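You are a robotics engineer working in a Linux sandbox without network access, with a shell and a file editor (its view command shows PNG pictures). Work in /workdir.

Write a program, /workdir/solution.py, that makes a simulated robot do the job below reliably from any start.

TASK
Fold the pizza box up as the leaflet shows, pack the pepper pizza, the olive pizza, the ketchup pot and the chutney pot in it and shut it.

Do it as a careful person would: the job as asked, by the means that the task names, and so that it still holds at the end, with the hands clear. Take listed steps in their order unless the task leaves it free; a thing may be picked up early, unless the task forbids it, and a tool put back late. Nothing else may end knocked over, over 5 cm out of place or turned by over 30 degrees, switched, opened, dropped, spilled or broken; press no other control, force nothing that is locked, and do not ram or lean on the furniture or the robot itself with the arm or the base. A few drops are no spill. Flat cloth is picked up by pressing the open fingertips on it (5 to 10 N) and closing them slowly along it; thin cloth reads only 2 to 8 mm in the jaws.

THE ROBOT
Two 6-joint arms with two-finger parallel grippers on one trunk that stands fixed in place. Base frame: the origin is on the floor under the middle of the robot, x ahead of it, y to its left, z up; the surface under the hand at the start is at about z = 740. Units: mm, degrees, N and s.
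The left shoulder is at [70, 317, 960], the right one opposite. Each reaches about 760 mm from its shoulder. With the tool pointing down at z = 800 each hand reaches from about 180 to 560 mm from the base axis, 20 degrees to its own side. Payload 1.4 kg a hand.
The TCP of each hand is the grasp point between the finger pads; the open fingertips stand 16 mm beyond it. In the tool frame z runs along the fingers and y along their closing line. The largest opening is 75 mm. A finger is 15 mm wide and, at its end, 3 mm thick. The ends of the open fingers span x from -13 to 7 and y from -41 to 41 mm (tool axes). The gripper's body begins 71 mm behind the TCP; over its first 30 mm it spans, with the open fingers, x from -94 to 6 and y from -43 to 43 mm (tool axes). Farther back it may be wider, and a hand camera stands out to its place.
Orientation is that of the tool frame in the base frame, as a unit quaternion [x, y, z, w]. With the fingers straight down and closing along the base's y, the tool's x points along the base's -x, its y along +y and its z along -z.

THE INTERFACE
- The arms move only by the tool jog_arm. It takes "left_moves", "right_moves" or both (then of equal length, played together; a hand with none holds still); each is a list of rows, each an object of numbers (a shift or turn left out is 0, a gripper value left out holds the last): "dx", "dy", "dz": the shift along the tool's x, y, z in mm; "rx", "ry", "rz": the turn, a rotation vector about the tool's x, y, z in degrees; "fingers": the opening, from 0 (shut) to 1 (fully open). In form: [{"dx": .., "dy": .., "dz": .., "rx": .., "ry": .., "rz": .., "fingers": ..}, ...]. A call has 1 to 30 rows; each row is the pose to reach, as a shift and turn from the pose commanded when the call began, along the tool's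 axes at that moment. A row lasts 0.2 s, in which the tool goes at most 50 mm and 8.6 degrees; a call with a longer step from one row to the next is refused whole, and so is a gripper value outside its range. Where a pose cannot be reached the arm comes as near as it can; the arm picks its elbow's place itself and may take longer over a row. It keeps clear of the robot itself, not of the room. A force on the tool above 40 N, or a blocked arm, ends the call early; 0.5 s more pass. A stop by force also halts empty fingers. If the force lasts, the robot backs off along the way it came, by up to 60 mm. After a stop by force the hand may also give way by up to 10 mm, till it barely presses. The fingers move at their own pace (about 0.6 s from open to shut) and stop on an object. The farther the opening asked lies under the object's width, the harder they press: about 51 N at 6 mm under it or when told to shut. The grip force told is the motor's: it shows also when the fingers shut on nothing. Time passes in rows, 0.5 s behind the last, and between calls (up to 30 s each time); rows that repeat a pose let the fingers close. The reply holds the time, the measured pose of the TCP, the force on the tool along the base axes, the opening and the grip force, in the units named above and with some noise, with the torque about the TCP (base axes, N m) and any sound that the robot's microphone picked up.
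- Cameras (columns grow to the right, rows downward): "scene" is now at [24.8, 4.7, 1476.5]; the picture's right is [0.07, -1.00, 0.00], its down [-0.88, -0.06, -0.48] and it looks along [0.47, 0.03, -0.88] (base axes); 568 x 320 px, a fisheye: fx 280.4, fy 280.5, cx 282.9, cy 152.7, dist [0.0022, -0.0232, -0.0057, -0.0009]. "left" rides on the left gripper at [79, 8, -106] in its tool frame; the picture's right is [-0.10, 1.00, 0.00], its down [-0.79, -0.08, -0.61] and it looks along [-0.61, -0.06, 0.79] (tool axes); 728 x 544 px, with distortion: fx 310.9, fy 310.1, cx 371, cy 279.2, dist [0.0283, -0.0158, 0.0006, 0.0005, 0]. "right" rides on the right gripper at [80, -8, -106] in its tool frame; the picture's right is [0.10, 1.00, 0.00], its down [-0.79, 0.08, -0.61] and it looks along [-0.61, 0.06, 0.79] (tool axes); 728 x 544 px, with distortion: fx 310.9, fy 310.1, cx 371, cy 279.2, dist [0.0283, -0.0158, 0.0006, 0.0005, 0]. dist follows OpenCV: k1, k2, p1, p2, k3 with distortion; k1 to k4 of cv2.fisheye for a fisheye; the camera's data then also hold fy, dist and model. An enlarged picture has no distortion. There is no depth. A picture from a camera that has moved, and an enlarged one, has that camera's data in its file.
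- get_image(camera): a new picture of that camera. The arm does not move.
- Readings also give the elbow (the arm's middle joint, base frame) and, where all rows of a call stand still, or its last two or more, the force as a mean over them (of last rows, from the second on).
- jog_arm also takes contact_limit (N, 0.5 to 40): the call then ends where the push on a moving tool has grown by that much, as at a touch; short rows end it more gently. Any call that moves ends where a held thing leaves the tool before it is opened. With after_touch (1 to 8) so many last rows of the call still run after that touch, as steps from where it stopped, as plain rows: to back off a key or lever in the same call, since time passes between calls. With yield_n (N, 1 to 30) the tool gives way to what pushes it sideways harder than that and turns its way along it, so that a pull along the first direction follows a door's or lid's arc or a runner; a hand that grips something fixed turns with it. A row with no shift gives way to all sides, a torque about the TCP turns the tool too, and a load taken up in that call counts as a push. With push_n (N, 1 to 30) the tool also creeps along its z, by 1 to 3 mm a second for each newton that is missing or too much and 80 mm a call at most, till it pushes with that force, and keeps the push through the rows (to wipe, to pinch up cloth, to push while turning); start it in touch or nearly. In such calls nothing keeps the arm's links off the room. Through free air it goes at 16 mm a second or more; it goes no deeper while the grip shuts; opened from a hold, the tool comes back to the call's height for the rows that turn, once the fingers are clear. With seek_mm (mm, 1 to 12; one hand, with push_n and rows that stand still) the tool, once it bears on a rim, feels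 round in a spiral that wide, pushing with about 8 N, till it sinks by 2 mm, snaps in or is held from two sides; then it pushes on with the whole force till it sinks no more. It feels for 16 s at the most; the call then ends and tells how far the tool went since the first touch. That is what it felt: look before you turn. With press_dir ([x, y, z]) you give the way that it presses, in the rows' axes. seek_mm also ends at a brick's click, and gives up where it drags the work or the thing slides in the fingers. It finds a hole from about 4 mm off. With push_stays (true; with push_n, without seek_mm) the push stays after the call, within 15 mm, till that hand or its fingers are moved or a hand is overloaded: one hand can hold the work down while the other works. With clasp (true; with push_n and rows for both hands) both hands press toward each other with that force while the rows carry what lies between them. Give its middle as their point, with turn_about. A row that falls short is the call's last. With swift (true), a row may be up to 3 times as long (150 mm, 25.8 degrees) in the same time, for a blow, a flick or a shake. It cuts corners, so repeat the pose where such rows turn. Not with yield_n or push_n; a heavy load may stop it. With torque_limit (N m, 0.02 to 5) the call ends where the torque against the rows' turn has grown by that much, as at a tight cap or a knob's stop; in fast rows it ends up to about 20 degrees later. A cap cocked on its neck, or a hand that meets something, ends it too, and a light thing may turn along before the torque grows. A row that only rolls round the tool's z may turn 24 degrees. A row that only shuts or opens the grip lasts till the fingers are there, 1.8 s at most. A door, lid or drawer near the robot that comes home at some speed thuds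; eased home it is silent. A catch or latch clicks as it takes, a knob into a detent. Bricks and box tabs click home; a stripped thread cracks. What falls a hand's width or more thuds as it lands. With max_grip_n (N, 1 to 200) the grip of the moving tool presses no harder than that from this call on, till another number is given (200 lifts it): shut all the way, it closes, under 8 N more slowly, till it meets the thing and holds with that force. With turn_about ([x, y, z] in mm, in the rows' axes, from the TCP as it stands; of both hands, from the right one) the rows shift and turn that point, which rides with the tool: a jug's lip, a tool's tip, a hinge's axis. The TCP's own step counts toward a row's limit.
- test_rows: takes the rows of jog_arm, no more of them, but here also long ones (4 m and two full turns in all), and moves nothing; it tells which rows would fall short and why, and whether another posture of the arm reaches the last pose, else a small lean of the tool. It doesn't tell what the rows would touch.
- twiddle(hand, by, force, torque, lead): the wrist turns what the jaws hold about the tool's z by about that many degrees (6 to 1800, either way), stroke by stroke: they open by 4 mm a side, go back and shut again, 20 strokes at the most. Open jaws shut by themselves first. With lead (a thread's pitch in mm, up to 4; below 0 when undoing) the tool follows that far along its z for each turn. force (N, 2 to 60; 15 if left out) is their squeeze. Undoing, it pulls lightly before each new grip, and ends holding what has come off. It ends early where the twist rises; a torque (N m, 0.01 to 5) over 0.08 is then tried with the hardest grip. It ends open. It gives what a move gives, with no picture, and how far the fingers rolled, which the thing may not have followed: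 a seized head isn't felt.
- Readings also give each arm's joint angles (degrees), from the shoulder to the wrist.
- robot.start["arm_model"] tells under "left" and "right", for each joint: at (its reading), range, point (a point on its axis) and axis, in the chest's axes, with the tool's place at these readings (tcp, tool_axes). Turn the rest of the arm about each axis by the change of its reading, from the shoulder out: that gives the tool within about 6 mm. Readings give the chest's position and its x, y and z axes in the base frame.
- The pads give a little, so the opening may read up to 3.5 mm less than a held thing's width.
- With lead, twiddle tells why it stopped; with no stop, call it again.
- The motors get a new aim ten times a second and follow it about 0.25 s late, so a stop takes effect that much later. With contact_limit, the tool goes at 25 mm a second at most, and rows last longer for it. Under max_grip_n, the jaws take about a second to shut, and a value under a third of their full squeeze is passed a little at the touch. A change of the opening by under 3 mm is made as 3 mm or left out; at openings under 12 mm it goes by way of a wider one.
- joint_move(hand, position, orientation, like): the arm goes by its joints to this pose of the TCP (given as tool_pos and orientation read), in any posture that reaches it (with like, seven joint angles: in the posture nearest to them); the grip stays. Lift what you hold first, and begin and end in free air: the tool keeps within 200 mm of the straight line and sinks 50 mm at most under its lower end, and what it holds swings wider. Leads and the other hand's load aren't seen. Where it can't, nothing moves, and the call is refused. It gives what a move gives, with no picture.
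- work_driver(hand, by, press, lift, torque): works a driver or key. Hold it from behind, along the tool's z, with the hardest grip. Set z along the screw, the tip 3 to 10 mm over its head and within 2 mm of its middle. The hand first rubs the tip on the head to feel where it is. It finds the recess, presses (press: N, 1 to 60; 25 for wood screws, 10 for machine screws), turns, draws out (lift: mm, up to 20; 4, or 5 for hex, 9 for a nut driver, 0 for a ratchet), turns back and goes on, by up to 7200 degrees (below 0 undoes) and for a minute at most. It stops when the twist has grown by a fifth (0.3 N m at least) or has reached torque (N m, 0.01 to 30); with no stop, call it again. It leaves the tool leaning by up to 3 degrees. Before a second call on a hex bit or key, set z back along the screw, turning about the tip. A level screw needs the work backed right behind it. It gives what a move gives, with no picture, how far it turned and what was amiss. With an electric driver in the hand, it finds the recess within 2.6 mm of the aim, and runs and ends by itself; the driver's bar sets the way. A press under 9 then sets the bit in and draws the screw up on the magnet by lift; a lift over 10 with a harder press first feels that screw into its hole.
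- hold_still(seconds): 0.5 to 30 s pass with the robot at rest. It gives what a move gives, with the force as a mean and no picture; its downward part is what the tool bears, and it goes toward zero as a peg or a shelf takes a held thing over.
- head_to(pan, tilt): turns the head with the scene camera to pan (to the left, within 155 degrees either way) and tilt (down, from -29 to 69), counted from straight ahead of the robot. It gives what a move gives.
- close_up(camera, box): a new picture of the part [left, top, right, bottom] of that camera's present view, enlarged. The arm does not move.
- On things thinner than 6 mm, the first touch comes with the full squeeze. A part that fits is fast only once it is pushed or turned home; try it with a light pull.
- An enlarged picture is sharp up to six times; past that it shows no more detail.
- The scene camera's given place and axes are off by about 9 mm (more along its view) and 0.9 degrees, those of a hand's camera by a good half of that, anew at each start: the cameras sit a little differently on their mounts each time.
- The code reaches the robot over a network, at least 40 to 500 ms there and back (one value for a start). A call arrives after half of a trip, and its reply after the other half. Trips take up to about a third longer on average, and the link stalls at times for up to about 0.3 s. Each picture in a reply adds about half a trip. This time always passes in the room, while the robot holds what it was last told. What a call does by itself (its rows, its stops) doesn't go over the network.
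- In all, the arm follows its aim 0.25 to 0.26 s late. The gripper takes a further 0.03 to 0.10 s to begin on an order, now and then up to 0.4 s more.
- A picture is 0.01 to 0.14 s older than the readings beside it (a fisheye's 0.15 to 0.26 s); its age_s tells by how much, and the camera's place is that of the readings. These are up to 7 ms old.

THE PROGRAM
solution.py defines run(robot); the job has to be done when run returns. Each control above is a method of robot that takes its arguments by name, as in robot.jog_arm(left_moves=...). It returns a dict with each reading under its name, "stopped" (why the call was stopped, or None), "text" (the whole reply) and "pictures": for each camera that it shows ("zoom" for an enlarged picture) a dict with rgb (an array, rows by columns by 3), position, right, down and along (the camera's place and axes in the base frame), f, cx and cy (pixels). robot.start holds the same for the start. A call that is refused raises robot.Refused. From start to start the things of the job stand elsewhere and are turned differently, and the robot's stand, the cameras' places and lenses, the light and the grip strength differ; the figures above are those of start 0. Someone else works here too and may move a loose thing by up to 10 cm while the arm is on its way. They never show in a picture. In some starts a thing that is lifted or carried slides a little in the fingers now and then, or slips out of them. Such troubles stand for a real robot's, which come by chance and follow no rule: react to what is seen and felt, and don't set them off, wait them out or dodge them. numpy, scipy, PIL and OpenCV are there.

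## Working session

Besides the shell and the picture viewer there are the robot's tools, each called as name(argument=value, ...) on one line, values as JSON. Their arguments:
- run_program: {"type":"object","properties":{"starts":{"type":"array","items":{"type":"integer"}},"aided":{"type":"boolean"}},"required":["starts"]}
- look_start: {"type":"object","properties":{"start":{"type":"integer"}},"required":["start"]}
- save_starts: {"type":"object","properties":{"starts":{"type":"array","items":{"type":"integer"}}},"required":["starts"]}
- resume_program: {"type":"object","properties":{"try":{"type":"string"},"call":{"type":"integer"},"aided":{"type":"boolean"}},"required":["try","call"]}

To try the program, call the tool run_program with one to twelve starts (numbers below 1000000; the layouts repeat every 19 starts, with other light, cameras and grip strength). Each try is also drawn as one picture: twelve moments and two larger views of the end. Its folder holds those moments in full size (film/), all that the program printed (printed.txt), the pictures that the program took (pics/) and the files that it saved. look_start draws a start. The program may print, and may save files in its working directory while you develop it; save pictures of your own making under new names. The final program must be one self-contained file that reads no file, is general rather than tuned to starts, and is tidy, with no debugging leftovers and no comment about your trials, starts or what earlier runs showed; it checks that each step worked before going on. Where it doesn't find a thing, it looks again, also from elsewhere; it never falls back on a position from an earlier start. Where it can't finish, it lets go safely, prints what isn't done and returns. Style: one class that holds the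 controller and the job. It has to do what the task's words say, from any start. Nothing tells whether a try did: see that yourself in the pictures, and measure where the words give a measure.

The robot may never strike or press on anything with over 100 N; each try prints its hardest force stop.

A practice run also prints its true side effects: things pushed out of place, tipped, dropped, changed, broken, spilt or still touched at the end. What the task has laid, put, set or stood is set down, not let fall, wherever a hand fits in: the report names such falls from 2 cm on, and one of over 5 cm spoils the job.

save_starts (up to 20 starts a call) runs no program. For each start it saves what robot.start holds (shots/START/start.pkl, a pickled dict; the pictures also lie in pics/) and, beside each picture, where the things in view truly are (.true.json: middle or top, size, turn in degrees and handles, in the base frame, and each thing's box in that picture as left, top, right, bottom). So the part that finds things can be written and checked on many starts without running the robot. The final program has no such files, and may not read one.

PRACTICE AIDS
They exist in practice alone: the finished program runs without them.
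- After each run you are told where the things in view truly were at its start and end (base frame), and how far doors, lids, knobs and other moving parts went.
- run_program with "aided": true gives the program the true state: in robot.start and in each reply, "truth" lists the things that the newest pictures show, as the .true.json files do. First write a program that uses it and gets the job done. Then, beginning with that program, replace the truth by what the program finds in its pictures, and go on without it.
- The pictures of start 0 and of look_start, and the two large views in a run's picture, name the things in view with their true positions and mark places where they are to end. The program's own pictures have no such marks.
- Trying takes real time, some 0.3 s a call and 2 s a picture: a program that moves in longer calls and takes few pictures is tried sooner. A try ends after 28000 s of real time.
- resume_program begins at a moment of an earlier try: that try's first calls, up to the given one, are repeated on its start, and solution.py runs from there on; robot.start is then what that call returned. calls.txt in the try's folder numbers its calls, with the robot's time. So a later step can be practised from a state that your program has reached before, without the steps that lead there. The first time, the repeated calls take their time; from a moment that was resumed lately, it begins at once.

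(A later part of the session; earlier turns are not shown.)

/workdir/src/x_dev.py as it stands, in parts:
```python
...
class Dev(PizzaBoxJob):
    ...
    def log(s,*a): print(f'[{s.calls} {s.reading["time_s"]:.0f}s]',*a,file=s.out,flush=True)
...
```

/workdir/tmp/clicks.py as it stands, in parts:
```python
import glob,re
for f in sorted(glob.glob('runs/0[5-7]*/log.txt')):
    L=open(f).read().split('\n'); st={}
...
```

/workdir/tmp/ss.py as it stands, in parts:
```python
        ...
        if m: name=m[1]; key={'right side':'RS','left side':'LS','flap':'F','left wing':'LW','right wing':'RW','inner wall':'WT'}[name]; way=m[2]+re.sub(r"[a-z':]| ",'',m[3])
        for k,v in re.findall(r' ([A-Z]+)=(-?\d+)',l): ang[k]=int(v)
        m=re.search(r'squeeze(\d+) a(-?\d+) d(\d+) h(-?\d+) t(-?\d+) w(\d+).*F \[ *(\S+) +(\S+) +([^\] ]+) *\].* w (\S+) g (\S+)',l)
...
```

```bash
cd /workdir; tmp/g 079_start21 139 148 . 150 | sed -E 's/ (RFE|RBE|LFE|LBE)=-?[0-9]+//g'; echo; tmp/g 079_start36 40 560 'plan|slide|dwell|rest|MISS|TROUBLE|LOOKED' 130 | sed -E "s/ (RFE|RBE|LFE|LBE)=-?[0-9]+//g; s/, '[LR][FB]E': -?[0-9]+//g; s/ F \[[^]]*\] w [0-9.]+ g [0-9.]+//" | head -44
```

```text
139 squeeze12 a63 d36 h27 t13 w69 r [69.6 -25.1 1.4] F [-0.1 -1.1 20.1] w 60.2 g 0.0 RS=69 box[435 -262 169]
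140 to 82 t22 w60 r [66.8 -25 1.6] F [3.8 -2.3 23.4] w 58.8 g 0.0 RS=78 box[435 -262 169]
141 to 102 t30 w47 r [66.8 -25.2 1.6] F [1 -1.1 26.8] w 47.2 g 0.1 RS=97 box[435 -262 169]
142 to 125 t36 w30 r [67.1 -25.1 2.1] F [1.9 -2.8 20.6] w 28.3 g 0.0 RS=123 box[435 -262 169]
143 to 134 t42 w27 r [67.5 -25.3 2.3] F [1.9 -2.5 21.3] w 24.8 g 0.0 RS=130 box[435 -262 169]
144 over 22 19 felt 151 r20 from 137 r21 r [84.4 -22.7 13.7] F [-0.3 -1.5 9.2] w 25.5 g 1.9 RS=124 box[441 -267 169]
145 over 4 19 felt 180 r52 from 137 r21 r [49.4 -11.9 4.3] F [-3.9 0.9 -2.8] w 25.5 g 0.2 RS=81 box[485 -289 165]
146 dwell r [42.7 -11.7 4.5] F [-3.4 0.6 -2.2] w 25.5 g 0.5 RS=78 box[493 -292 165]
148 rest r [119 -26.6 59.7] F [-1 -1.2 -3.8] w 74.9 g 0.0 RS=60 box[461 -275 169]

49 rest r [-84.4 57.2 22.6] box[434 -299 150]
63 rest r [-85.5 54.3 26.8] box[422 -293 150]
78 rest r [-87.3 53.2 28.6] LS=20 box[409 -286 150]
83 MISS 8 scene 11.0 [-0.2 0.4 0.5 -0 ] {'LS': 40} {'LS': (20, 60)} 89
83 LOOKED fold the left side LS=20 box[409 -286 150] SEEN LS60
83 plan fold the right side 0.0 r{'lean': 0, 'flip': -1} box [410.8 -283.4 150.8]
97 rest r [84 32.2 25 ] box[412 -289 150]
112 rest r [95.7 32.4 28.9] RS=19 box[414 -290 150]
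128 rest r [90.4 35.7 27.2] RS=24 box[413 -289 150]
144 rest r [85.8 33 24.4] RS=28 box[412 -288 150]
161 rest r [86.3 33.6 26.6] RS=36 box[422 -294 149]
162 MISS 14 right 11.0 [-6 -0 0.7 -0 ] {'RS': 10} {'RS': (36, 45)} 74
178 rest r [79.8 31 26.7] RS=65 box[421 -293 149]
197 dwell r [53.1 16.4 9.1] box[461 -318 149]
199 rest r [119.9 31.5 60.1] RS=58 box[439 -307 151]
204 MISS 17 scene 11.0 [-0.2 1.4 0.4 -0 ] {'RS': 12} {'RS': (58, 70)} 78
204 LOOKED fold the right side RS=58 LS=20 box[439 -307 151] SEEN RS70 LS61
204 plan fold the left side 0.0 r{'lean': 0, 'flip': 1} box [440.8 -303.2 151.6]
220 rest r [-56.1 61.2 25.1] box[435 -305 151]
221 MISS 19 right 11.0 [0.5 -3 0.2 -1 ] {'LS': 52} {'LS': (20, 72), 'LFE': (1, -8)} 81
238 dwell r [-38.4 60.3 6.6] box[402 -290 151]
240 rest r [-123 58.1 64.9] box[402 -290 151]
241 MISS 20 right 11.0 [4.2 -4.5 1.3 -1.2] {'LS': 27} {'LS': (20, 46)} 62
245 MISS 21 scene 11.0 [0.4 0.7 0.1 -0 ] {'LS': 41} {'LS': (20, 60)} 81
245 LOOKED fold the left side RS=58 LS=20 box[402 -290 151] SEEN RS69 LS60 LFE4
245 plan fold the right side 0.0 r{'lean': 0, 'flip': -1} box [404.4 -287.1 151.4]
259 dwell r [52 13 12.2] box[458 -317 147]
261 rest r [121.3 31.3 62.7] RS=55 box[429 -302 151]
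266 MISS 24 scene 11.0 [0.1 1.2 -0.1 -0 ] {'RS': 11} {'RS': (55, 66)} 80
266 LOOKED fold the right side RS=55 LS=20 box[429 -302 151] SEEN RS66 LS61 LFE4
266 plan fold the left side 0.0 r{'lean': 0, 'flip': 1} box [431.1 -298.4 151.2]
282 rest r [-60.2 59.5 29.5] box[424 -299 151]
300 rest r [-85.9 56.1 29 ] LS=24 box[419 -297 151]
314 rest r [-78.7 57.5 26.1] LS=29 box[416 -295 151]
332 rest r [-79.7 56.9 31 ] LS=31 box[412 -292 152]
347 rest r [-78.4 56.4 26.7] LS=33 box[410 -291 152]
361 rest r [-73.2 58.2 26.5] LS=36 box[409 -290 152]
376 rest r [-73.4 56.9 27.7] LS=36 box[406 -288 152]
381 LOOKED fold the left side RS=55 LS=36 box[406 -288 152] SEEN RS66 LS32 LFE4 LBE4
381 plan fold the right side 0.0 r{'lean': 0, 'flip': -1} box [407.6 -284.8 152.2]
395 dwell r [53.1 14 12.6] box[459 -314 148]
397 rest r [120.5 30.9 62.1] RS=57 box[432 -300 152]
402 MISS 36 scene 11.0 [-0.3 0.8 -0.2 -0 ] {'RS': 13} {'RS': (57, 69)} 80
402 LOOKED fold the right side RS=57 LS=36 box[432 -300 152] SEEN RS69 LS32 LFE4 LBE4
```

```bash
cd /workdir; cat > tmp/sk.py <<'E'
"""strokes table: sk.py RUN [kind]"""
import sys,glob,re,numpy as np
kind=sys.argv[2] if len(sys.argv)>2 else 'side'
for d in sorted(glob.glob(f'/workdir/runs/{sys.argv[1]}_start*')):
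    A={}; box=None; out=[]; cur=None; key=None
    for l in open(d+'/log.txt'):
        for k,v in re.findall(r' ([A-Z]+)=(-?\d+)',l): A[k]=int(v)
        m=re.search(r'box\[\s*(\S+)\s+(\S+)\s+(\S+)\s*\]',l)
        if m: box=np.array([float(x) for x in m.groups()])
        m=re.search(r'plan fold the ([a-z ]+) \S+ (\w)\{.lean.: (-?\d+)',l)
        if m:
            key=''.join(w[0] for w in m[1].split()).upper() if kind in m[1] else None
            if key: out.append(f'\n  {key} {m[2]}{m[3]}:')
            last=A.get(key,0)
        elif '] plan' in l: key=None
        if not key: continue
        m=re.search(r'squeeze\d+ a(-?\d+)',l)
        if m: cur=dict(a=int(m[1]),t=last,b=box,top=0,po='')
        if cur:
            if ' to ' in l or ' over ' in l or 'dwell' in l: cur['top']=max(cur['top'],A.get(key,0))
            if ' over ' in l and not cur['po']: cur['po']=f"P{cur['pre']}"
            cur['pre']=A.get(key,0)
            if '] rest' in l or 'TROUBLE' in l:
                last=A.get(key,0); s=np.linalg.norm((box-cur['b'])[:2])
                out.append(f" {cur['t']}"+(f"~{cur['a']}" if abs(cur['a']-cur['t'])>6 else '')+f">{cur['po']}/{cur['top']}"+(f"s{s:.0f}" if s>9 else '')+('!' if 'TROUBLE' in l else '')); cur=None
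                out.append('') 
        if 'LOOKED' in l: out.append(f' ={A.get(key,0)}'); key=None
    print(d.split('_')[-1],''.join(out).replace('\n ',' |'))
E
python tmp/sk.py 079 | cut -c1-520
```

```text
start19  | LS l0: 0>/0 =0 | LS l0: 0>/0 0>/2 2>/16 7>/23s11 8>/45s14 =18 | LS l0: 18~40>/9 9>/52 23>/67 31>/121 65>P139/148s17 =85 | RS r0: 0>/29 15>/56 26>/65 31>/81s11 40>/133 67>P132/148s9 88>P129/147s22 =81 | RS l-13: 81>P130/142s18 88>P130/141s27 =82 | RS r13: 84>P140/154s28 86>P130/151s24 =83
start20  | LS r0: 0>/17 3>/16 4>/31 12>/43s13 =18 | LS r0: 18~45>/12 12>/38s9 17>/57 25>/65 30>/75 36>/131 66>P137/154 =91 | RS r0: 0>/16 0>/0 0>/17 8>/44 19>/61 29>/66 32>/127 66>P132/139s14 =79 | RS r0: 79>P129/148s14 88>P128/141s16 =86
start21  | RS r13: 0>/14 0>/38 14>/56 26>/63 31>/126 65>P130/130s29 =60 | LS r0: 0>/2 2>/18 3>/3 3>/3 3>/20 9>/31s19 =13 | LS r0: 13~63>P13/13s38 =13 | LS r0: 13~56>/13 13>/52s10 25>/63 30>/74s16! =40 | LS r0: 40>/134 67>P132/132! =64
start22  | RS r0: 0>/0 0>/0 0>/50 22>/66 31>/136 70>P136/147 88>P135/159s10 =95 | LS r0: 0>/0 0>/0 0>/47 20>/63 31>/72 36>/132 71>P134/159 =94
start23  | LS r0: 0>/31 13>/58 28>/74 35>/134 76>P138/161 =96 | RS r0: 0>/28 15>/54 24>/66 30>/129 68>P131/149 89>P130/146s20 87>P129/146s14 =87 | RS r0: 87>P135/159 =95
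start25  | LS r0: 0>/17 1>/0! =2 | LS r0: 2>/6 3>/17 2>/41s18 15>/44s14 =19 | LS r0: 19>/57 25>/66 30>/68 34>/131 69>P135/148s11 =88 | RS r0: 0>/16 1>/18! =3 | RS r0: 3>/30 10>/42 17>/52 23>/54! =26 | RS r0: 26>/65 30>/73 35>/129 64>P134/134s28 60>P131/131s24 =62 | RS r0: 62>P132/148s14 88>P130/152s20 =90
start27  | LS r0: 0>/31 9>/55 26>/68 32>/73 36>/134 69>P137/161 =96 | RS r0: 0>/44 =19 | RS r0: 19>/67 33>/121 63>/134 69>P136/148s11 88>P132/143s14 86>P128/142s14 =86 | RS l13: 85>P136/159s26 87>/111! =95
start30  | LS r0: 0>/30 16>/58 26>/71 33>/135 70>P136/136s30 =64 | LS r0: 64>P134/139s20 80>P130/138s22 =79 | LS l0: 79>P135/140s9 84>P131/138 =84 | RS r0: 0>/0 0>/28 13>/51 22>/62 28>/136 69>P133/138 83>P134/134s29 =72 | RS r0: 72>P136/146s16 87>P133/151s13 =90
start34  | RS r0: 0>/30 16>/56 26>/67 31>/132 70>P136/153 =91 | LS r0: 0>/45 17>/63 30>/74 36>/134 69>P136/161 =96
start36  | LS r0: 0>/17 1>/30s14 12>/46s16 =20 | RS r0: 0>/29 11>/46 19>/54 24>/62 28>/70s14 36~45>/122 65>P127/127s24 =58 | LS r0: 20~61>/20 20~72>P20/20s37 =20 | RS r0: 58~69>P126/126s29 =55 | LS r0: 20~61>/20 20>/52 24>/62 29>/63 31>/67 33>/70 36~29>/70 =36 | RS r0: 55~66>P125/125s29 =57 | LS r0: 36>/128 67>P132/140s16 78>P134/144s13 =86 | RS r0: 57~68>P127/127s27 59~66>P125/125s26 =57 | RS r13: 57~69>P126/126s24 60>P128/128s25 =62
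```

```bash
cd /workdir; for s in 10 9 7; do echo == $s; tmp/g 072_start$s 45 330 'squeeze.* a(6|7|8|9)[0-9] |to 1[3-6]' 130 | sed -E "s/ (RBE|LBE)=-?[0-9]+//g; s/ box.*//" | head -11; done
```

```text
== 10
97 to 131 t43 w21 r [-71.7 31.6 1.2] F [2.6 1.7 22.7] w 18.1 g 0.0 LS=133
98 to 157 t38 w12 r [-74.1 31 2.9] F [-3.3 1 9.8] w 12.6 g 6.9 LS=136 LFE=-2
117 squeeze12 a82 d46 h22 t24 w69 r [-52.6 -59.4 3 ] F [-0 1.4 22.9] w 63.3 g 0.1 LS=87
122 to 152 t37 w24 r [-57.7 -59.7 5 ] F [-4.7 -1.1 10.4] w 22.9 g 5.7 LS=138 LFE=-3
123 to 164 t28 w18 r [-62.4 -60.8 4.8] F [-1.8 2.3 17.3] w 19.2 g 6.2 LFE=-6
134 squeeze12 a86 d48 h20 t26 w69 r [-52.9 -60.3 3.1] F [3.4 1.2 24.2] w 59.2 g 0.1 LS=94
136 to 131 t41 w37 r [-52.4 -59.5 3.2] F [1.2 -2.3 22.5] w 33.7 g 0.2 LS=132
137 to 157 t34 w23 r [-59.3 -62.1 4.7] F [-1.8 0.2 11.6] w 21.5 g 4.9 LS=142 LFE=-14
138 to 164 t28 w19 r [-64 -63.2 4 ] F [-2.4 -0.2 13.1] w 19.2 g 4.9 LFE=-16
223 to 134 t43 w21 r [77.9 -58.9 3.3] F [4.5 0.1 18.1] w 17.8 g 0.0 RS=132
225 to 160 t36 w12 r [87.2 -58.2 3.7] F [0.1 -1.7 10.6] w 9.6 g 0.0 RS=126
== 9
112 to 141 t43 w20 r [-72.6 27.2 0.7] F [-1.8 -0.9 20 ] w 17.6 g 0.4 LS=134
113 to 159 t36 w13 r [-78.7 26.8 2.9] F [-5.3 -2 9.8] w 11.2 g 6.4
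124 squeeze12 a81 d45 h22 t23 w69 r [-53.1 34.7 0.8] F [0.8 -0.8 22.5] w 59.4 g 0.1 LS=93
127 to 150 t38 w24 r [-57.4 33.8 1.7] F [-2.8 -2 13.7] w 24.8 g 5.6 LS=140 LFE=-8
128 to 164 t28 w18 r [-63.9 34.4 2.7] F [-4.9 -4 14.2] w 19.1 g 6.4 LFE=-12
139 squeeze12 a87 d49 h20 t26 w69 r [-51.5 29.2 0.9] F [0 -2.8 22.9] w 62.6 g 0.0 LS=93
141 to 132 t41 w37 r [-51.3 29.4 0.5] F [2.4 0.1 25 ] w 33.8 g 0.0 LS=134
142 to 158 t33 w22 r [-58.2 27.6 2 ] F [-1.7 1.6 14.3] w 22.0 g 5.9 LS=145 LFE=-19
143 to 164 t27 w20 r [-61.4 27.7 2.4] F [-2.4 -0.2 13.5] w 19.8 g 5.8 LFE=-21
274 to 136 t43 w21 r [73.2 -58.5 0.5] F [6.6 3.5 23.3] w 18.4 g 4.3 RS=137 RFE=-4
275 to 160 t35 w12 r [80.4 -59.1 1.7] F [2.1 -3.8 16.9] w 11.9 g 7.7 RS=139 RFE=-7
== 7
128 to 154 t40 w13 r [84.6 6.7 2 ] F [-3.5 -6.1 15.4] w 12.0 g 4.0 RS=134
143 squeeze12 a80 d44 h23 t23 w69 r [57.1 0.7 0.8] F [2.7 4.1 22.2] w 59.6 g 0.0 RS=93
146 to 148 t39 w25 r [61.4 3 1.8] F [-4.2 -6 16.5] w 24.8 g 5.1 RS=139 RFE=-8
147 to 164 t28 w18 r [72.3 4.8 2.4] F [-0.9 -2.5 16.3] w 17.2 g 5.6 RFE=-11
157 squeeze12 a84 d47 h21 t25 w69 r [53 -2.3 0.7] F [3.3 4.3 23.2] w 59.6 g 0.1 RS=96
160 to 154 t36 w24 r [61.3 0.2 1.8] F [-2.4 -6 16.4] w 24.0 g 5.0 RS=141 RFE=-12
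161 to 164 t28 w19 r [70.1 1.8 1.4] F [-1.2 -3.8 18.6] w 18.0 g 6.9 RFE=-14
177 squeeze12 a84 d47 h21 t25 w69 r [58.3 30.9 1 ] F [1.3 2.2 24.1] w 59.6 g 0.1 RS=94
181 to 154 t36 w23 r [68.8 34.8 1.6] F [-1 -4.7 16.8] w 21.6 g 2.1 RS=136 RFE=-2
182 to 164 t28 w19 r [74.1 35.6 1.3] F [-1 -4.6 17.5] w 17.6 g 4.2 RS=137 RFE=-5
192 squeeze12 a84 d47 h21 t25 w69 r [54.1 28.9 0.9] F [-2.7 -2.8 23.1] w 60.0 g 0.1 RS=96
```

```bash
cd /workdir
for s in 19 20 25 27; do echo == $s; tmp/g 079_start$s 0 9999 . 140 | grep -B2 'STOPPED.*force on' | grep -v -e '^--' -e ' fit ' | sed -E "s/ (RBE|LBE|RFE|LFE)=-?[0-9]+//g; s/ box.*//; s/: the force.*//" | cut -c1-120 | grep -v -E '^[0-9]+ (KEY|thing)' | awk 'BEGIN{ORS=""} /STOPPED/{print p " >> " $0 "\n"} {p=$0}'; done; tmp/g 079_start27 0 9999 'LFE' 200 | grep -E 'MISS|LOOKED' | grep -oE "^[0-9]+ (MISS [0-9]+ [a-z]+ [0-9.]+|LOOKED)|'LFE': \([^)]*\)|LFE=?-?[0-9]+" | tr '\n' ' ' | cut -c1-500
```

```text
== 19
48 rest l [-90.6 -61 20.9] F [-1.3 1.2 -3.8] w 74.9 g 0.0 >> 51 STOPPED  2 (left hand)
562 up l [-4.8 -171.1 51.4] F [1.2 -9.2 -0.6] w 74.9 g 0.4 FW=8 WT=31 IW=15 >> 572 STOPPED  10 (left hand)
1373 40 r [-11.6 302.4 89.3] F [-1.4 17.7 4.6] w 0.0 g 4.4 L=28 >> 1374 STOPPED  10 (right hand)
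== 20
511 up l [4.1 -175.8 48.2] F [-0.9 -9.3 0.4] w 75.0 g 2.4 FW=8 WT=27 IW=15 >> 521 STOPPED  9 (left hand)
== 25
57 squeeze20 a1 d19 h1 t-2 w69 r [-81.9 59.2 1.6] F [0.9 0.4 24.7] w 65.7 g 16.3 >> 58 STOPPED  8 (right hand)
243 to 18 t10 w62 r [92.7 -56.6 3.7] F [5.5 0.5 18.4] w 59.7 g 9.6 RS=18 >> 244 STOPPED  2 (right hand)
306 to 57 t18 w60 r [84.8 -57.3 3.4] F [3.5 0.6 24.2] w 57.3 g 1.7 RS=54 >> 307 STOPPED  2 (right hand)
1406 60 r [1.6 262.5 114.7] F [-1.5 27.7 19.4] w 0.0 g 10.0 WT=84 IW=96 L=39 F=59 >> 1407 STOPPED  4 (right hand)
== 27
341 to 111 t34 w54 l [49.5 26.7 0.8] F [3.6 1 20.4] w 51.0 g 0.1 RS=111 >> 342 STOPPED  3 (left hand)
1132 table r [2.5 339.5 -1.8] F [1.2 16.1 24.5] w 0.0 g 43.0 >> 1133 STOPPED  3 (right hand)
1168 table r [3.8 341.5 -1.6] F [3.2 10.9 17.2] w 0.0 g 44.6 L=-0 >> 1169 STOPPED  9 (right hand)
137 MISS 10 right 11.0 'LFE': (-41, -2) 141 MISS 11 scene 11.0 'LFE': (-41, 8) 141 LOOKED LFE=-41 LFE8 162 LOOKED LFE=-41 LFE9 264 LOOKED LFE=-41 LFE9 287 MISS 26 left 11.0 'LFE': (-41, 3) 305 LOOKED LFE=-42 LFE90 348 LOOKED LFE=-42 LFE90 373 LOOKED LFE=-41 LFE90 469 LOOKED LFE=-64 LFE90 498 LOOKED LFE=-64 LFE90 536 LOOKED LFE=-67 LFE90 565 LOOKED LFE=-68 LFE90 606 LOOKED LFE=-68 LFE90 698 LOOKED LFE=-68 LFE90 755 LOOKED LFE=-68 LFE90 844 LOOKED LFE=-68 LFE90 901 LOOKED LFE=-68 LFE90 1013 LOOKED
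```

```bash
cd /workdir; f(){ tmp/g $1 $2 $3 . 150 | grep -v -e KEY -e ' fit ' | sed -E "s/ w [0-9.]+ g [0-9.]+//; s/: the force.*//; s/ (RFE|LFE|WT|IW|FW|LS|RS)=-?[0-9]+//g" | cut -c1-125; }; echo 19; f 079_start19 1340 1375; echo 25; f 079_start25 1372 1407;  echo 23; n=$(grep -m1 'plan raise' runs/079_start23/log.txt | grep -oE '^\[[0-9]+' | tr -d '['); f 079_start23 $n $((n+44))
```

```text
19
1347 slid l [-102 -55.9 33.1] F [7.4 -7.9 1 ] box[337 -20 -174] tilt1
1352 tray seen scene 0.35 [0.4 -4 ]
1353 thing 134 scene pepper pizza 0.66 [0.3 -1 ]
1353 thing 134 scene olive pizza 0.82 [0.5 -0.5]
1353 thing 134 scene ketchup pot 0.83 [1 -0]
1353 thing 133 scene chutney pot 0.28 [227.9 577.8]
1353 thing 134 scene chutney pot 0.9 [-0.4 -0.5]
1353 plan raise the back wall 0.07 r{'x': 0, 'lean': -12, 'flip': 1, 'back': 44} l{'spot': [0.0, -93.2, 20.0], 'lean': 0, 'fl
1360 wall held l [-1.7 -92 20 ] F [4.9 -4.8 2 ] box[337 -21 -174]
1369 table r [-1.1 339.5 0.8] F [1.5 8.2 8 ] box[337 -21 -174]
1370 corner r [-0.1 333 0.8] F [0.2 17.8 6.7] box[339 -22 -174]
1371 4 r [-2 334.8 4.5] F [-1.5 14.5 -3.9] F=63 box[339 -22 -174]
1372 16 r [-6.4 329 34.1] F [-2.1 12.6 -2.3] L=6 box[339 -18 -174]
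1373 40 r [-11.6 302.4 89.3] F [-1.4 17.7 4.6] L=28 box[339 -13 -173]
1374 STOPPED  10 (right hand)
1374 TROUBLE Trouble('the arm was stopped:  10 (right hand)
25
1373 set l [61 -29.8 19.5] F [-0.7 1.1 9 ] box[381 -139 165]
1379 tray seen scene 0.39 [3.8 -6.3]
1380 thing 146 scene pepper pizza 0.64 [0.5 -2.6]
1380 thing 146 scene olive pizza 0.75 [2.1 -2.8]
1380 thing 146 scene ketchup pot 0.78 [1.6 -1.8]
1380 thing 145 scene chutney pot 0.27 [204.6 337.2]
1380 thing 146 scene chutney pot 0.83 [1.1 -2.1]
1380 LOOKED pack the chutney pot RBE=77 LBE=85 RW=90 LW=94 F=59 box[381 -139 165] SEEN FW90 WT84 IW96 F60 
1380 plan raise the back wall 0.4 r{'x': 0, 'lean': 0, 'flip': 1, 'back': 34} l{'spot': [0.0, -93.2, 20.0], 'lean': -12, 'fli
1388 wall held l [-1.7 -93.4 17.9] F [9.3 -5.3 2.4] box[382 -138 165]
1401 table r [2.3 340.9 3.3] F [-2.2 10.3 14 ] box[382 -138 165]
1402 corner r [3.9 337.2 3 ] F [1 15.2 18.2] F=73 box[384 -147 165]
1403 4 r [1.1 338 5.4] F [-1.5 9.8 -1.2] box[385 -146 165]
1404 16 r [-0.2 330.2 33.5] F [-2.3 7.7 -3.3] L=5 F=64 box[386 -140 165]
1405 40 r [-3.3 308.3 83.1] F [-3.7 14.4 1 ] L=16 F=62 box[389 -134 166]
1406 60 r [1.6 262.5 114.7] F [-1.5 27.7 19.4] L=39 F=59 box[393 -118 165]
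1407 STOPPED  4 (right hand)
1407 TROUBLE Trouble('the arm was stopped:  4 (right hand)
23
1208 thing 134 scene pepper pizza 0.8 [1.2 -1.4]
1208 thing 135 scene pepper pizza 0.79 [0.5 -1 ]
1208 thing 134 scene olive pizza 0.8 [2.2 -0.3]
1208 thing 135 scene olive pizza 0.83 [1.6 -0.6]
1208 thing 135 scene ketchup pot 0.89 [1.1 -0.9]
1208 thing 134 scene chutney pot 0.26 [186.2 77 ]
1208 thing 135 scene chutney pot 0.91 [0.1 -0.4]
1208 plan raise the back wall 2.38 r{'x': -30, 'lean': -24, 'flip': 1, 'back': 34} l{'spot': [0.0, -93.2, 20.0], 'lean': 0, '
1215 wall held l [-1.9 -93.4 16.4] F [6.3 -3.5 2.3] box[354 -30 175]
1228 table r [-27.8 340.2 -0.7] F [6 11.6 23.1] F=60 box[354 -30 175]
1229 corner r [-23.8 335.5 -1.5] F [5.6 21.9 25.8] F=73 box[356 -39 175]
1230 4 r [-29.1 335.4 2 ] F [0.1 7.8 -4.7] box[357 -36 175]
1231 16 r [-32.8 330.4 30.9] F [-0.1 6.6 -3.6] L=5 F=65 box[357 -33 176]
1232 40 r [-40.7 304.3 87.4] F [-1.9 12.8 0.9] L=21 F=60 box[360 -26 177]
1233 60 r [-27.6 225.7 124.8] F [-5.1 5.4 -0.6] L=43 F=57 box[359 -25 177]
1234 75 r [-25.5 180.8 108.4] F [1.3 2.9 2.8] L=57 box[359 -26 177]
1235 low r [-24.8 160.2 26.1] F [0.3 3.4 4.5] BW=8 box[359 -27 177]
1239 crease r [-31.4 151.4 0.4] F [4.7 5.2 7.9] L=54 box[359 -27 177]
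1241 pushed r [-32.9 144.1 7.1] F [-1.2 8.9 -0.6] BW=12 L=60 box[360 -32 176]
1242 wall 16 r [-35.1 142.8 21.3] F [1.3 4.7 -7.1] BW=28 L=40 box[361 -36 176]
1243 wall 35 r [-33.8 135.8 35.9] F [-3.2 5.4 -6 ] BW=50 LBE=88 L=28 box[360 -40 176]
1244 wall 54 r [-31.9 124.1 46.3] F [-4 3.4 -5.1] BW=73 RBE=88 box[358 -45 176]
1245 wall 90 r [-36.6 104.6 49.2] F [0.5 11.8 0 ] BW=90 LBE=90 RBE=90 box[361 -42 177]
1248 off r [-34.9 202 37.8] F [-1 -1 -4.6] BW=46 LBE=88 RBE=86 box[360 -35 177]
1252 LOOKED raise the back wall BW=46 LBE=88 L=29 LW=96 RBE=86 F=57 RW=96 box[360 -35 177] SEEN FW90 WT84 
1252 plan shut the lid 1.29 l{'x': 0, 'lean': -10, 'flip': 1, 'back': -36} r{'spot': [0.0, 107.0, 0.0], 'lean': 0, 'flip': 1}
```

```bash
cd /workdir
f(){ tmp/g $1 $2 $3 "$4" 150 | grep -v -e KEY -e ' fit ' | sed -E "s/: the force.*//; s/ (RFE|LFE|WT|IW|FW|LS|RS|LW|RW|F|LBE|RBE)=-?[0-9]+//g; s/ SEEN.*//" | cut -c1-118; }; f 079_start25 1408 1490 'plan|grasp|\] set|slid|packing' | head -8; f 079_start25 1290 1374 'grasp|\] set'; echo 19;  f 079_start19 560 572 .; echo 22; n=$(grep -m1 'joint 6' runs/079_start22/log.txt | grep -oE '^\[[0-9]+' | tr -d '['); tmp/g 079_start22 $((n-40)) $((n+9)) 'plan|grip|ear 1|KEY|TROUBLE|rest' 130 | tail -7
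```

```text
1420 slide turn in the right back ear 0.0 8 l{'spot': [101.6, -55.0, 30.9], 'side': 'right'} box [400.6 -82.5 165.7]
1433 slid l [100.9 -54.1 31.1] F [-5.3 11 0.6] w 2.4 g 24.4 box[407 -129 179]
1439 plan turn in the right back ear 0.75 r{'flip': -1, 'lean': -12, 'most': 145, 'askew': 0} l{'spot': [-55.0, 0.0, 3
1470 packing pack the ketchup pot inf 0.0 [402.3 -125.1 181.1] [481 155 168] box [402.3 -125.1 181.1]
1473 packing pack the ketchup pot inf 0.0 [402.3 -124.9 181.1] [481 155 168] box [402.3 -124.9 181.1]
1476 packing pack the ketchup pot inf 0.0 [402.3 -124.9 181.1] [481 155 168] box [402.3 -124.9 181.1]
1479 packing pack the ketchup pot inf 0.0 [402.3 -124.8 181 ] [481 155 168] box [402.3 -124.8 181 ]
1482 packing pack the ketchup pot inf 0.0 [402.2 -124.8 181 ] [481 155 168] box [402.2 -124.8 181 ]
1290 grasp l [-164.6 -244.6 10.6] F [3.7 -2.9 2.4] w 42.9 g 4.1 box[377 -137 -166]
1297 set l [-22.6 -33.3 13.8] F [1.8 -2.7 4.5] w 42.9 g 4.9 box[377 -137 -166]
1345 grasp l [-59.6 -386.6 19.1] F [-8.4 -0.3 0.8] w 45.0 g 6.4 box[381 -139 165]
1351 set l [61 45.4 21.2] F [-4.9 4.9 8.2] w 45.0 g 7.7 box[381 -139 165]
1369 grasp l [21.3 -383 16.1] F [0.4 0.7 1.5] w 44.4 g 5.3 box[381 -139 165]
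1373 set l [61 -29.8 19.5] F [-0.7 1.1 9 ] w 44.4 g 7.1 box[381 -139 165]
19
561 edge l [-0.3 -193.8 0.7] F [2.7 -16.4 6 ] w 74.9 g 0.1 box[421 -92 -165]
562 up l [-4.8 -171.1 51.4] F [1.2 -9.2 -0.6] w 74.9 g 0.4 box[422 -94 -166]
572 STOPPED  10 (left hand)
572 TROUBLE Trouble('the arm was stopped:  10 (left hand)
22
606 plan turn in the right back ear 0.71 l{'flip': -1, 'lean': -24, 'most': 145, 'askew': 0} r{'spot': [-55.0, 0.0, 3.0]} box [453
621 KEY jog_arm left hand out of reach row 3 (row 3: joint 6 at its end; short by 3.0 mm and 4.0 degrees)
622 KEY jog_arm left hand out of reach row 1 (row 1: joint 6 at its end; short by 5.0 mm and 7.0 degrees)
623 KEY jog_arm left hand out of reach row 1 (row 1: joint 6 at its end; short by 6.0 mm and 6.0 degrees)
624 KEY jog_arm left hand out of reach row 1 (row 1: joint 6 at its end; short by 6.0 mm and 6.0 degrees)
625 KEY jog_arm left hand out of reach row 1 (row 1: joint 6 at its end; short by 6.0 mm and 6.0 degrees)
625 TROUBLE Trouble('the arm was stopped: left hand out of reach: row 1 (row 1: joint 6 at its end; short by 6.0 mm and 6.0 degree
```

```bash
cd /workdir; python tmp/sk.py 079 wing | cut -c1-420;  python tmp/sk.py 079 flap | cut -c1-120
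```

```text
start19  | LW r-13: 0>/0 0>/16 1>/1 1>/30 11>/47s10 21>/51 23>/60 28>/60 =29 | LW r0: 29>P132/132s17 72~-1>/72 72>P133/172s23 =86 | LW r0: 86>P132/172s21 =97 | RW r0: 0>/14 0>/16 6>/49 22>/67 31>P89/89s28 35>P133/133s11 =66 | RW r0: 66>P139/162s13 90>P137/164s14 =94
start20  | LW r0: 0>/18 5>/31s9 14>/50s20 =22 | LW r0: 22>/64 29>/63 31>/66 33>P124/124s31 =61 | LW r0: 61>P124/124s30 =58 | LW r0: 58>P122/122s20 63>P137/172s14 =96 | RW r0: 0>/42 16>/56 26>/63 30>P132/132s17 65>P134/157s11 86>P129/168s11 =97
start21 
start22  | LW r0: 0~44>P0/0s20 0~33>P3/15s16 =3 | LW r0: 3~54>P3/3s13 3>/49 22>/70 33>P134/168 =95 | RW r-13: 0>/45 19>/62 29>P127/127s17 68>P137/160 89>P140/161 92>P136/160 =92 | RW r-13: 92>P133/161 92>P130/157 =92
start23  | LW r0: 0>/17 7>/57 28>/71 34>P135/172s12 =96 | RW r13: 0>/0 0>/0 0>/0 0>/0 0>/0 0>/0 0>/0 0~12>/0 =0 | RW r13: 0>/0 0>/0 0>/0 0>/0 0>/0 0>/0 0>/0 0>/0 =0 | RW r0: 0>/17 9>/50 23>/60 28>P103/103s39 =50 | RW r0: 50>P136/171s14 =96
start25  | LW r0: 0>/17 2>/18 9>/46 20>/57 27>/64 31>/66 32>/65 34>P123/123s31 =58 | LW r0: 58>P124/124s27 =61 | LW r0: 61>P123/123s22 61>P129/129s16 =68 | LW r13: 68>P128/128s26 =66 | LW r13: 66>P128/168 93>P128/162s12 94>P129/162s9 =94 | RW r0: 0>/50 20>/58 26>/60 29>P102/102s21 52>P131/131s16 61>P133/160 =90
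start27  | LW r0: 0>/47 21>/70 35>P136/169 =96 | RW r0: 0>/29 10>/50 24>/64 30>P127/127s20 =63 | RW r0: 63>P131/148 86>P125/161 92>P132/162s14 =92
start30  | LW r0: 0>/0 0>/16 1>/43 17>/57 26>/64 30>P138/172s14 =97 | RW r13: 0>/0 0>/0 0>/0 0>/0 0>/0 0>/0 0>/0 0>/0 =0 | RW r13: 0>/0 0>/0 0>/0 0>/0 0>/0 0>/0 0>/0 0>/0 =0 | RW r13: 0>/0 0>/0 0>/0 0>/0 0>/0 0>/0 0>/0 0>/0 =0 | RW r13: 0>/0 0>/0 0>/0 0>/0 0>/0 0>/0 0>/0 0>/0 =0 | RW r13: 0>/0 0>/0 0>/0 0>/0 0>/0 0>/0 0>/0 0>/0 =0 | RW r13: 0>/0 0>/0 0>/0 0>/0 0>/0 0>/0 0>/0 0>/0 =0 | RW r13: 0>/0 0>/0 0>/0 0>/0 0>/0
start34  | LW r0: 0>/17 10~2>/59 29>/70 35>P132/169 =96 | RW r-13: 0>/49 22>/55 26>/55 27>/55 28>/63 31>P89/89s29 37>P84/84s23 =37 | RW r13: 37>P133/170s17 =102
start36 
start19  | F r0: 0>/45 19>/62 28>/63 30>/70 34>/102 51>/119 =61
start20  | F r0: 0>/29 15>/55 26>/68 32>/115 =58
start21 
start22  | F r0: 0>/46 20>/65 31>/74 36>/112 =57
start23  | F r13: 0>/27 13>/55 25>/66 31>/114 =57
start25  | F r0: 0>/16 0>/44 17>/60 28>/72 34>/115 =59
start27  | F r0: 0>/30 10>/54 24>/66 31>/66 33>/117 =60
start30  | F r0: 0>/45 17>/59 27>/73 34>/116 =60
start34  | F r0: 0>/45 20>/66 31>/116 =58
start36 
```

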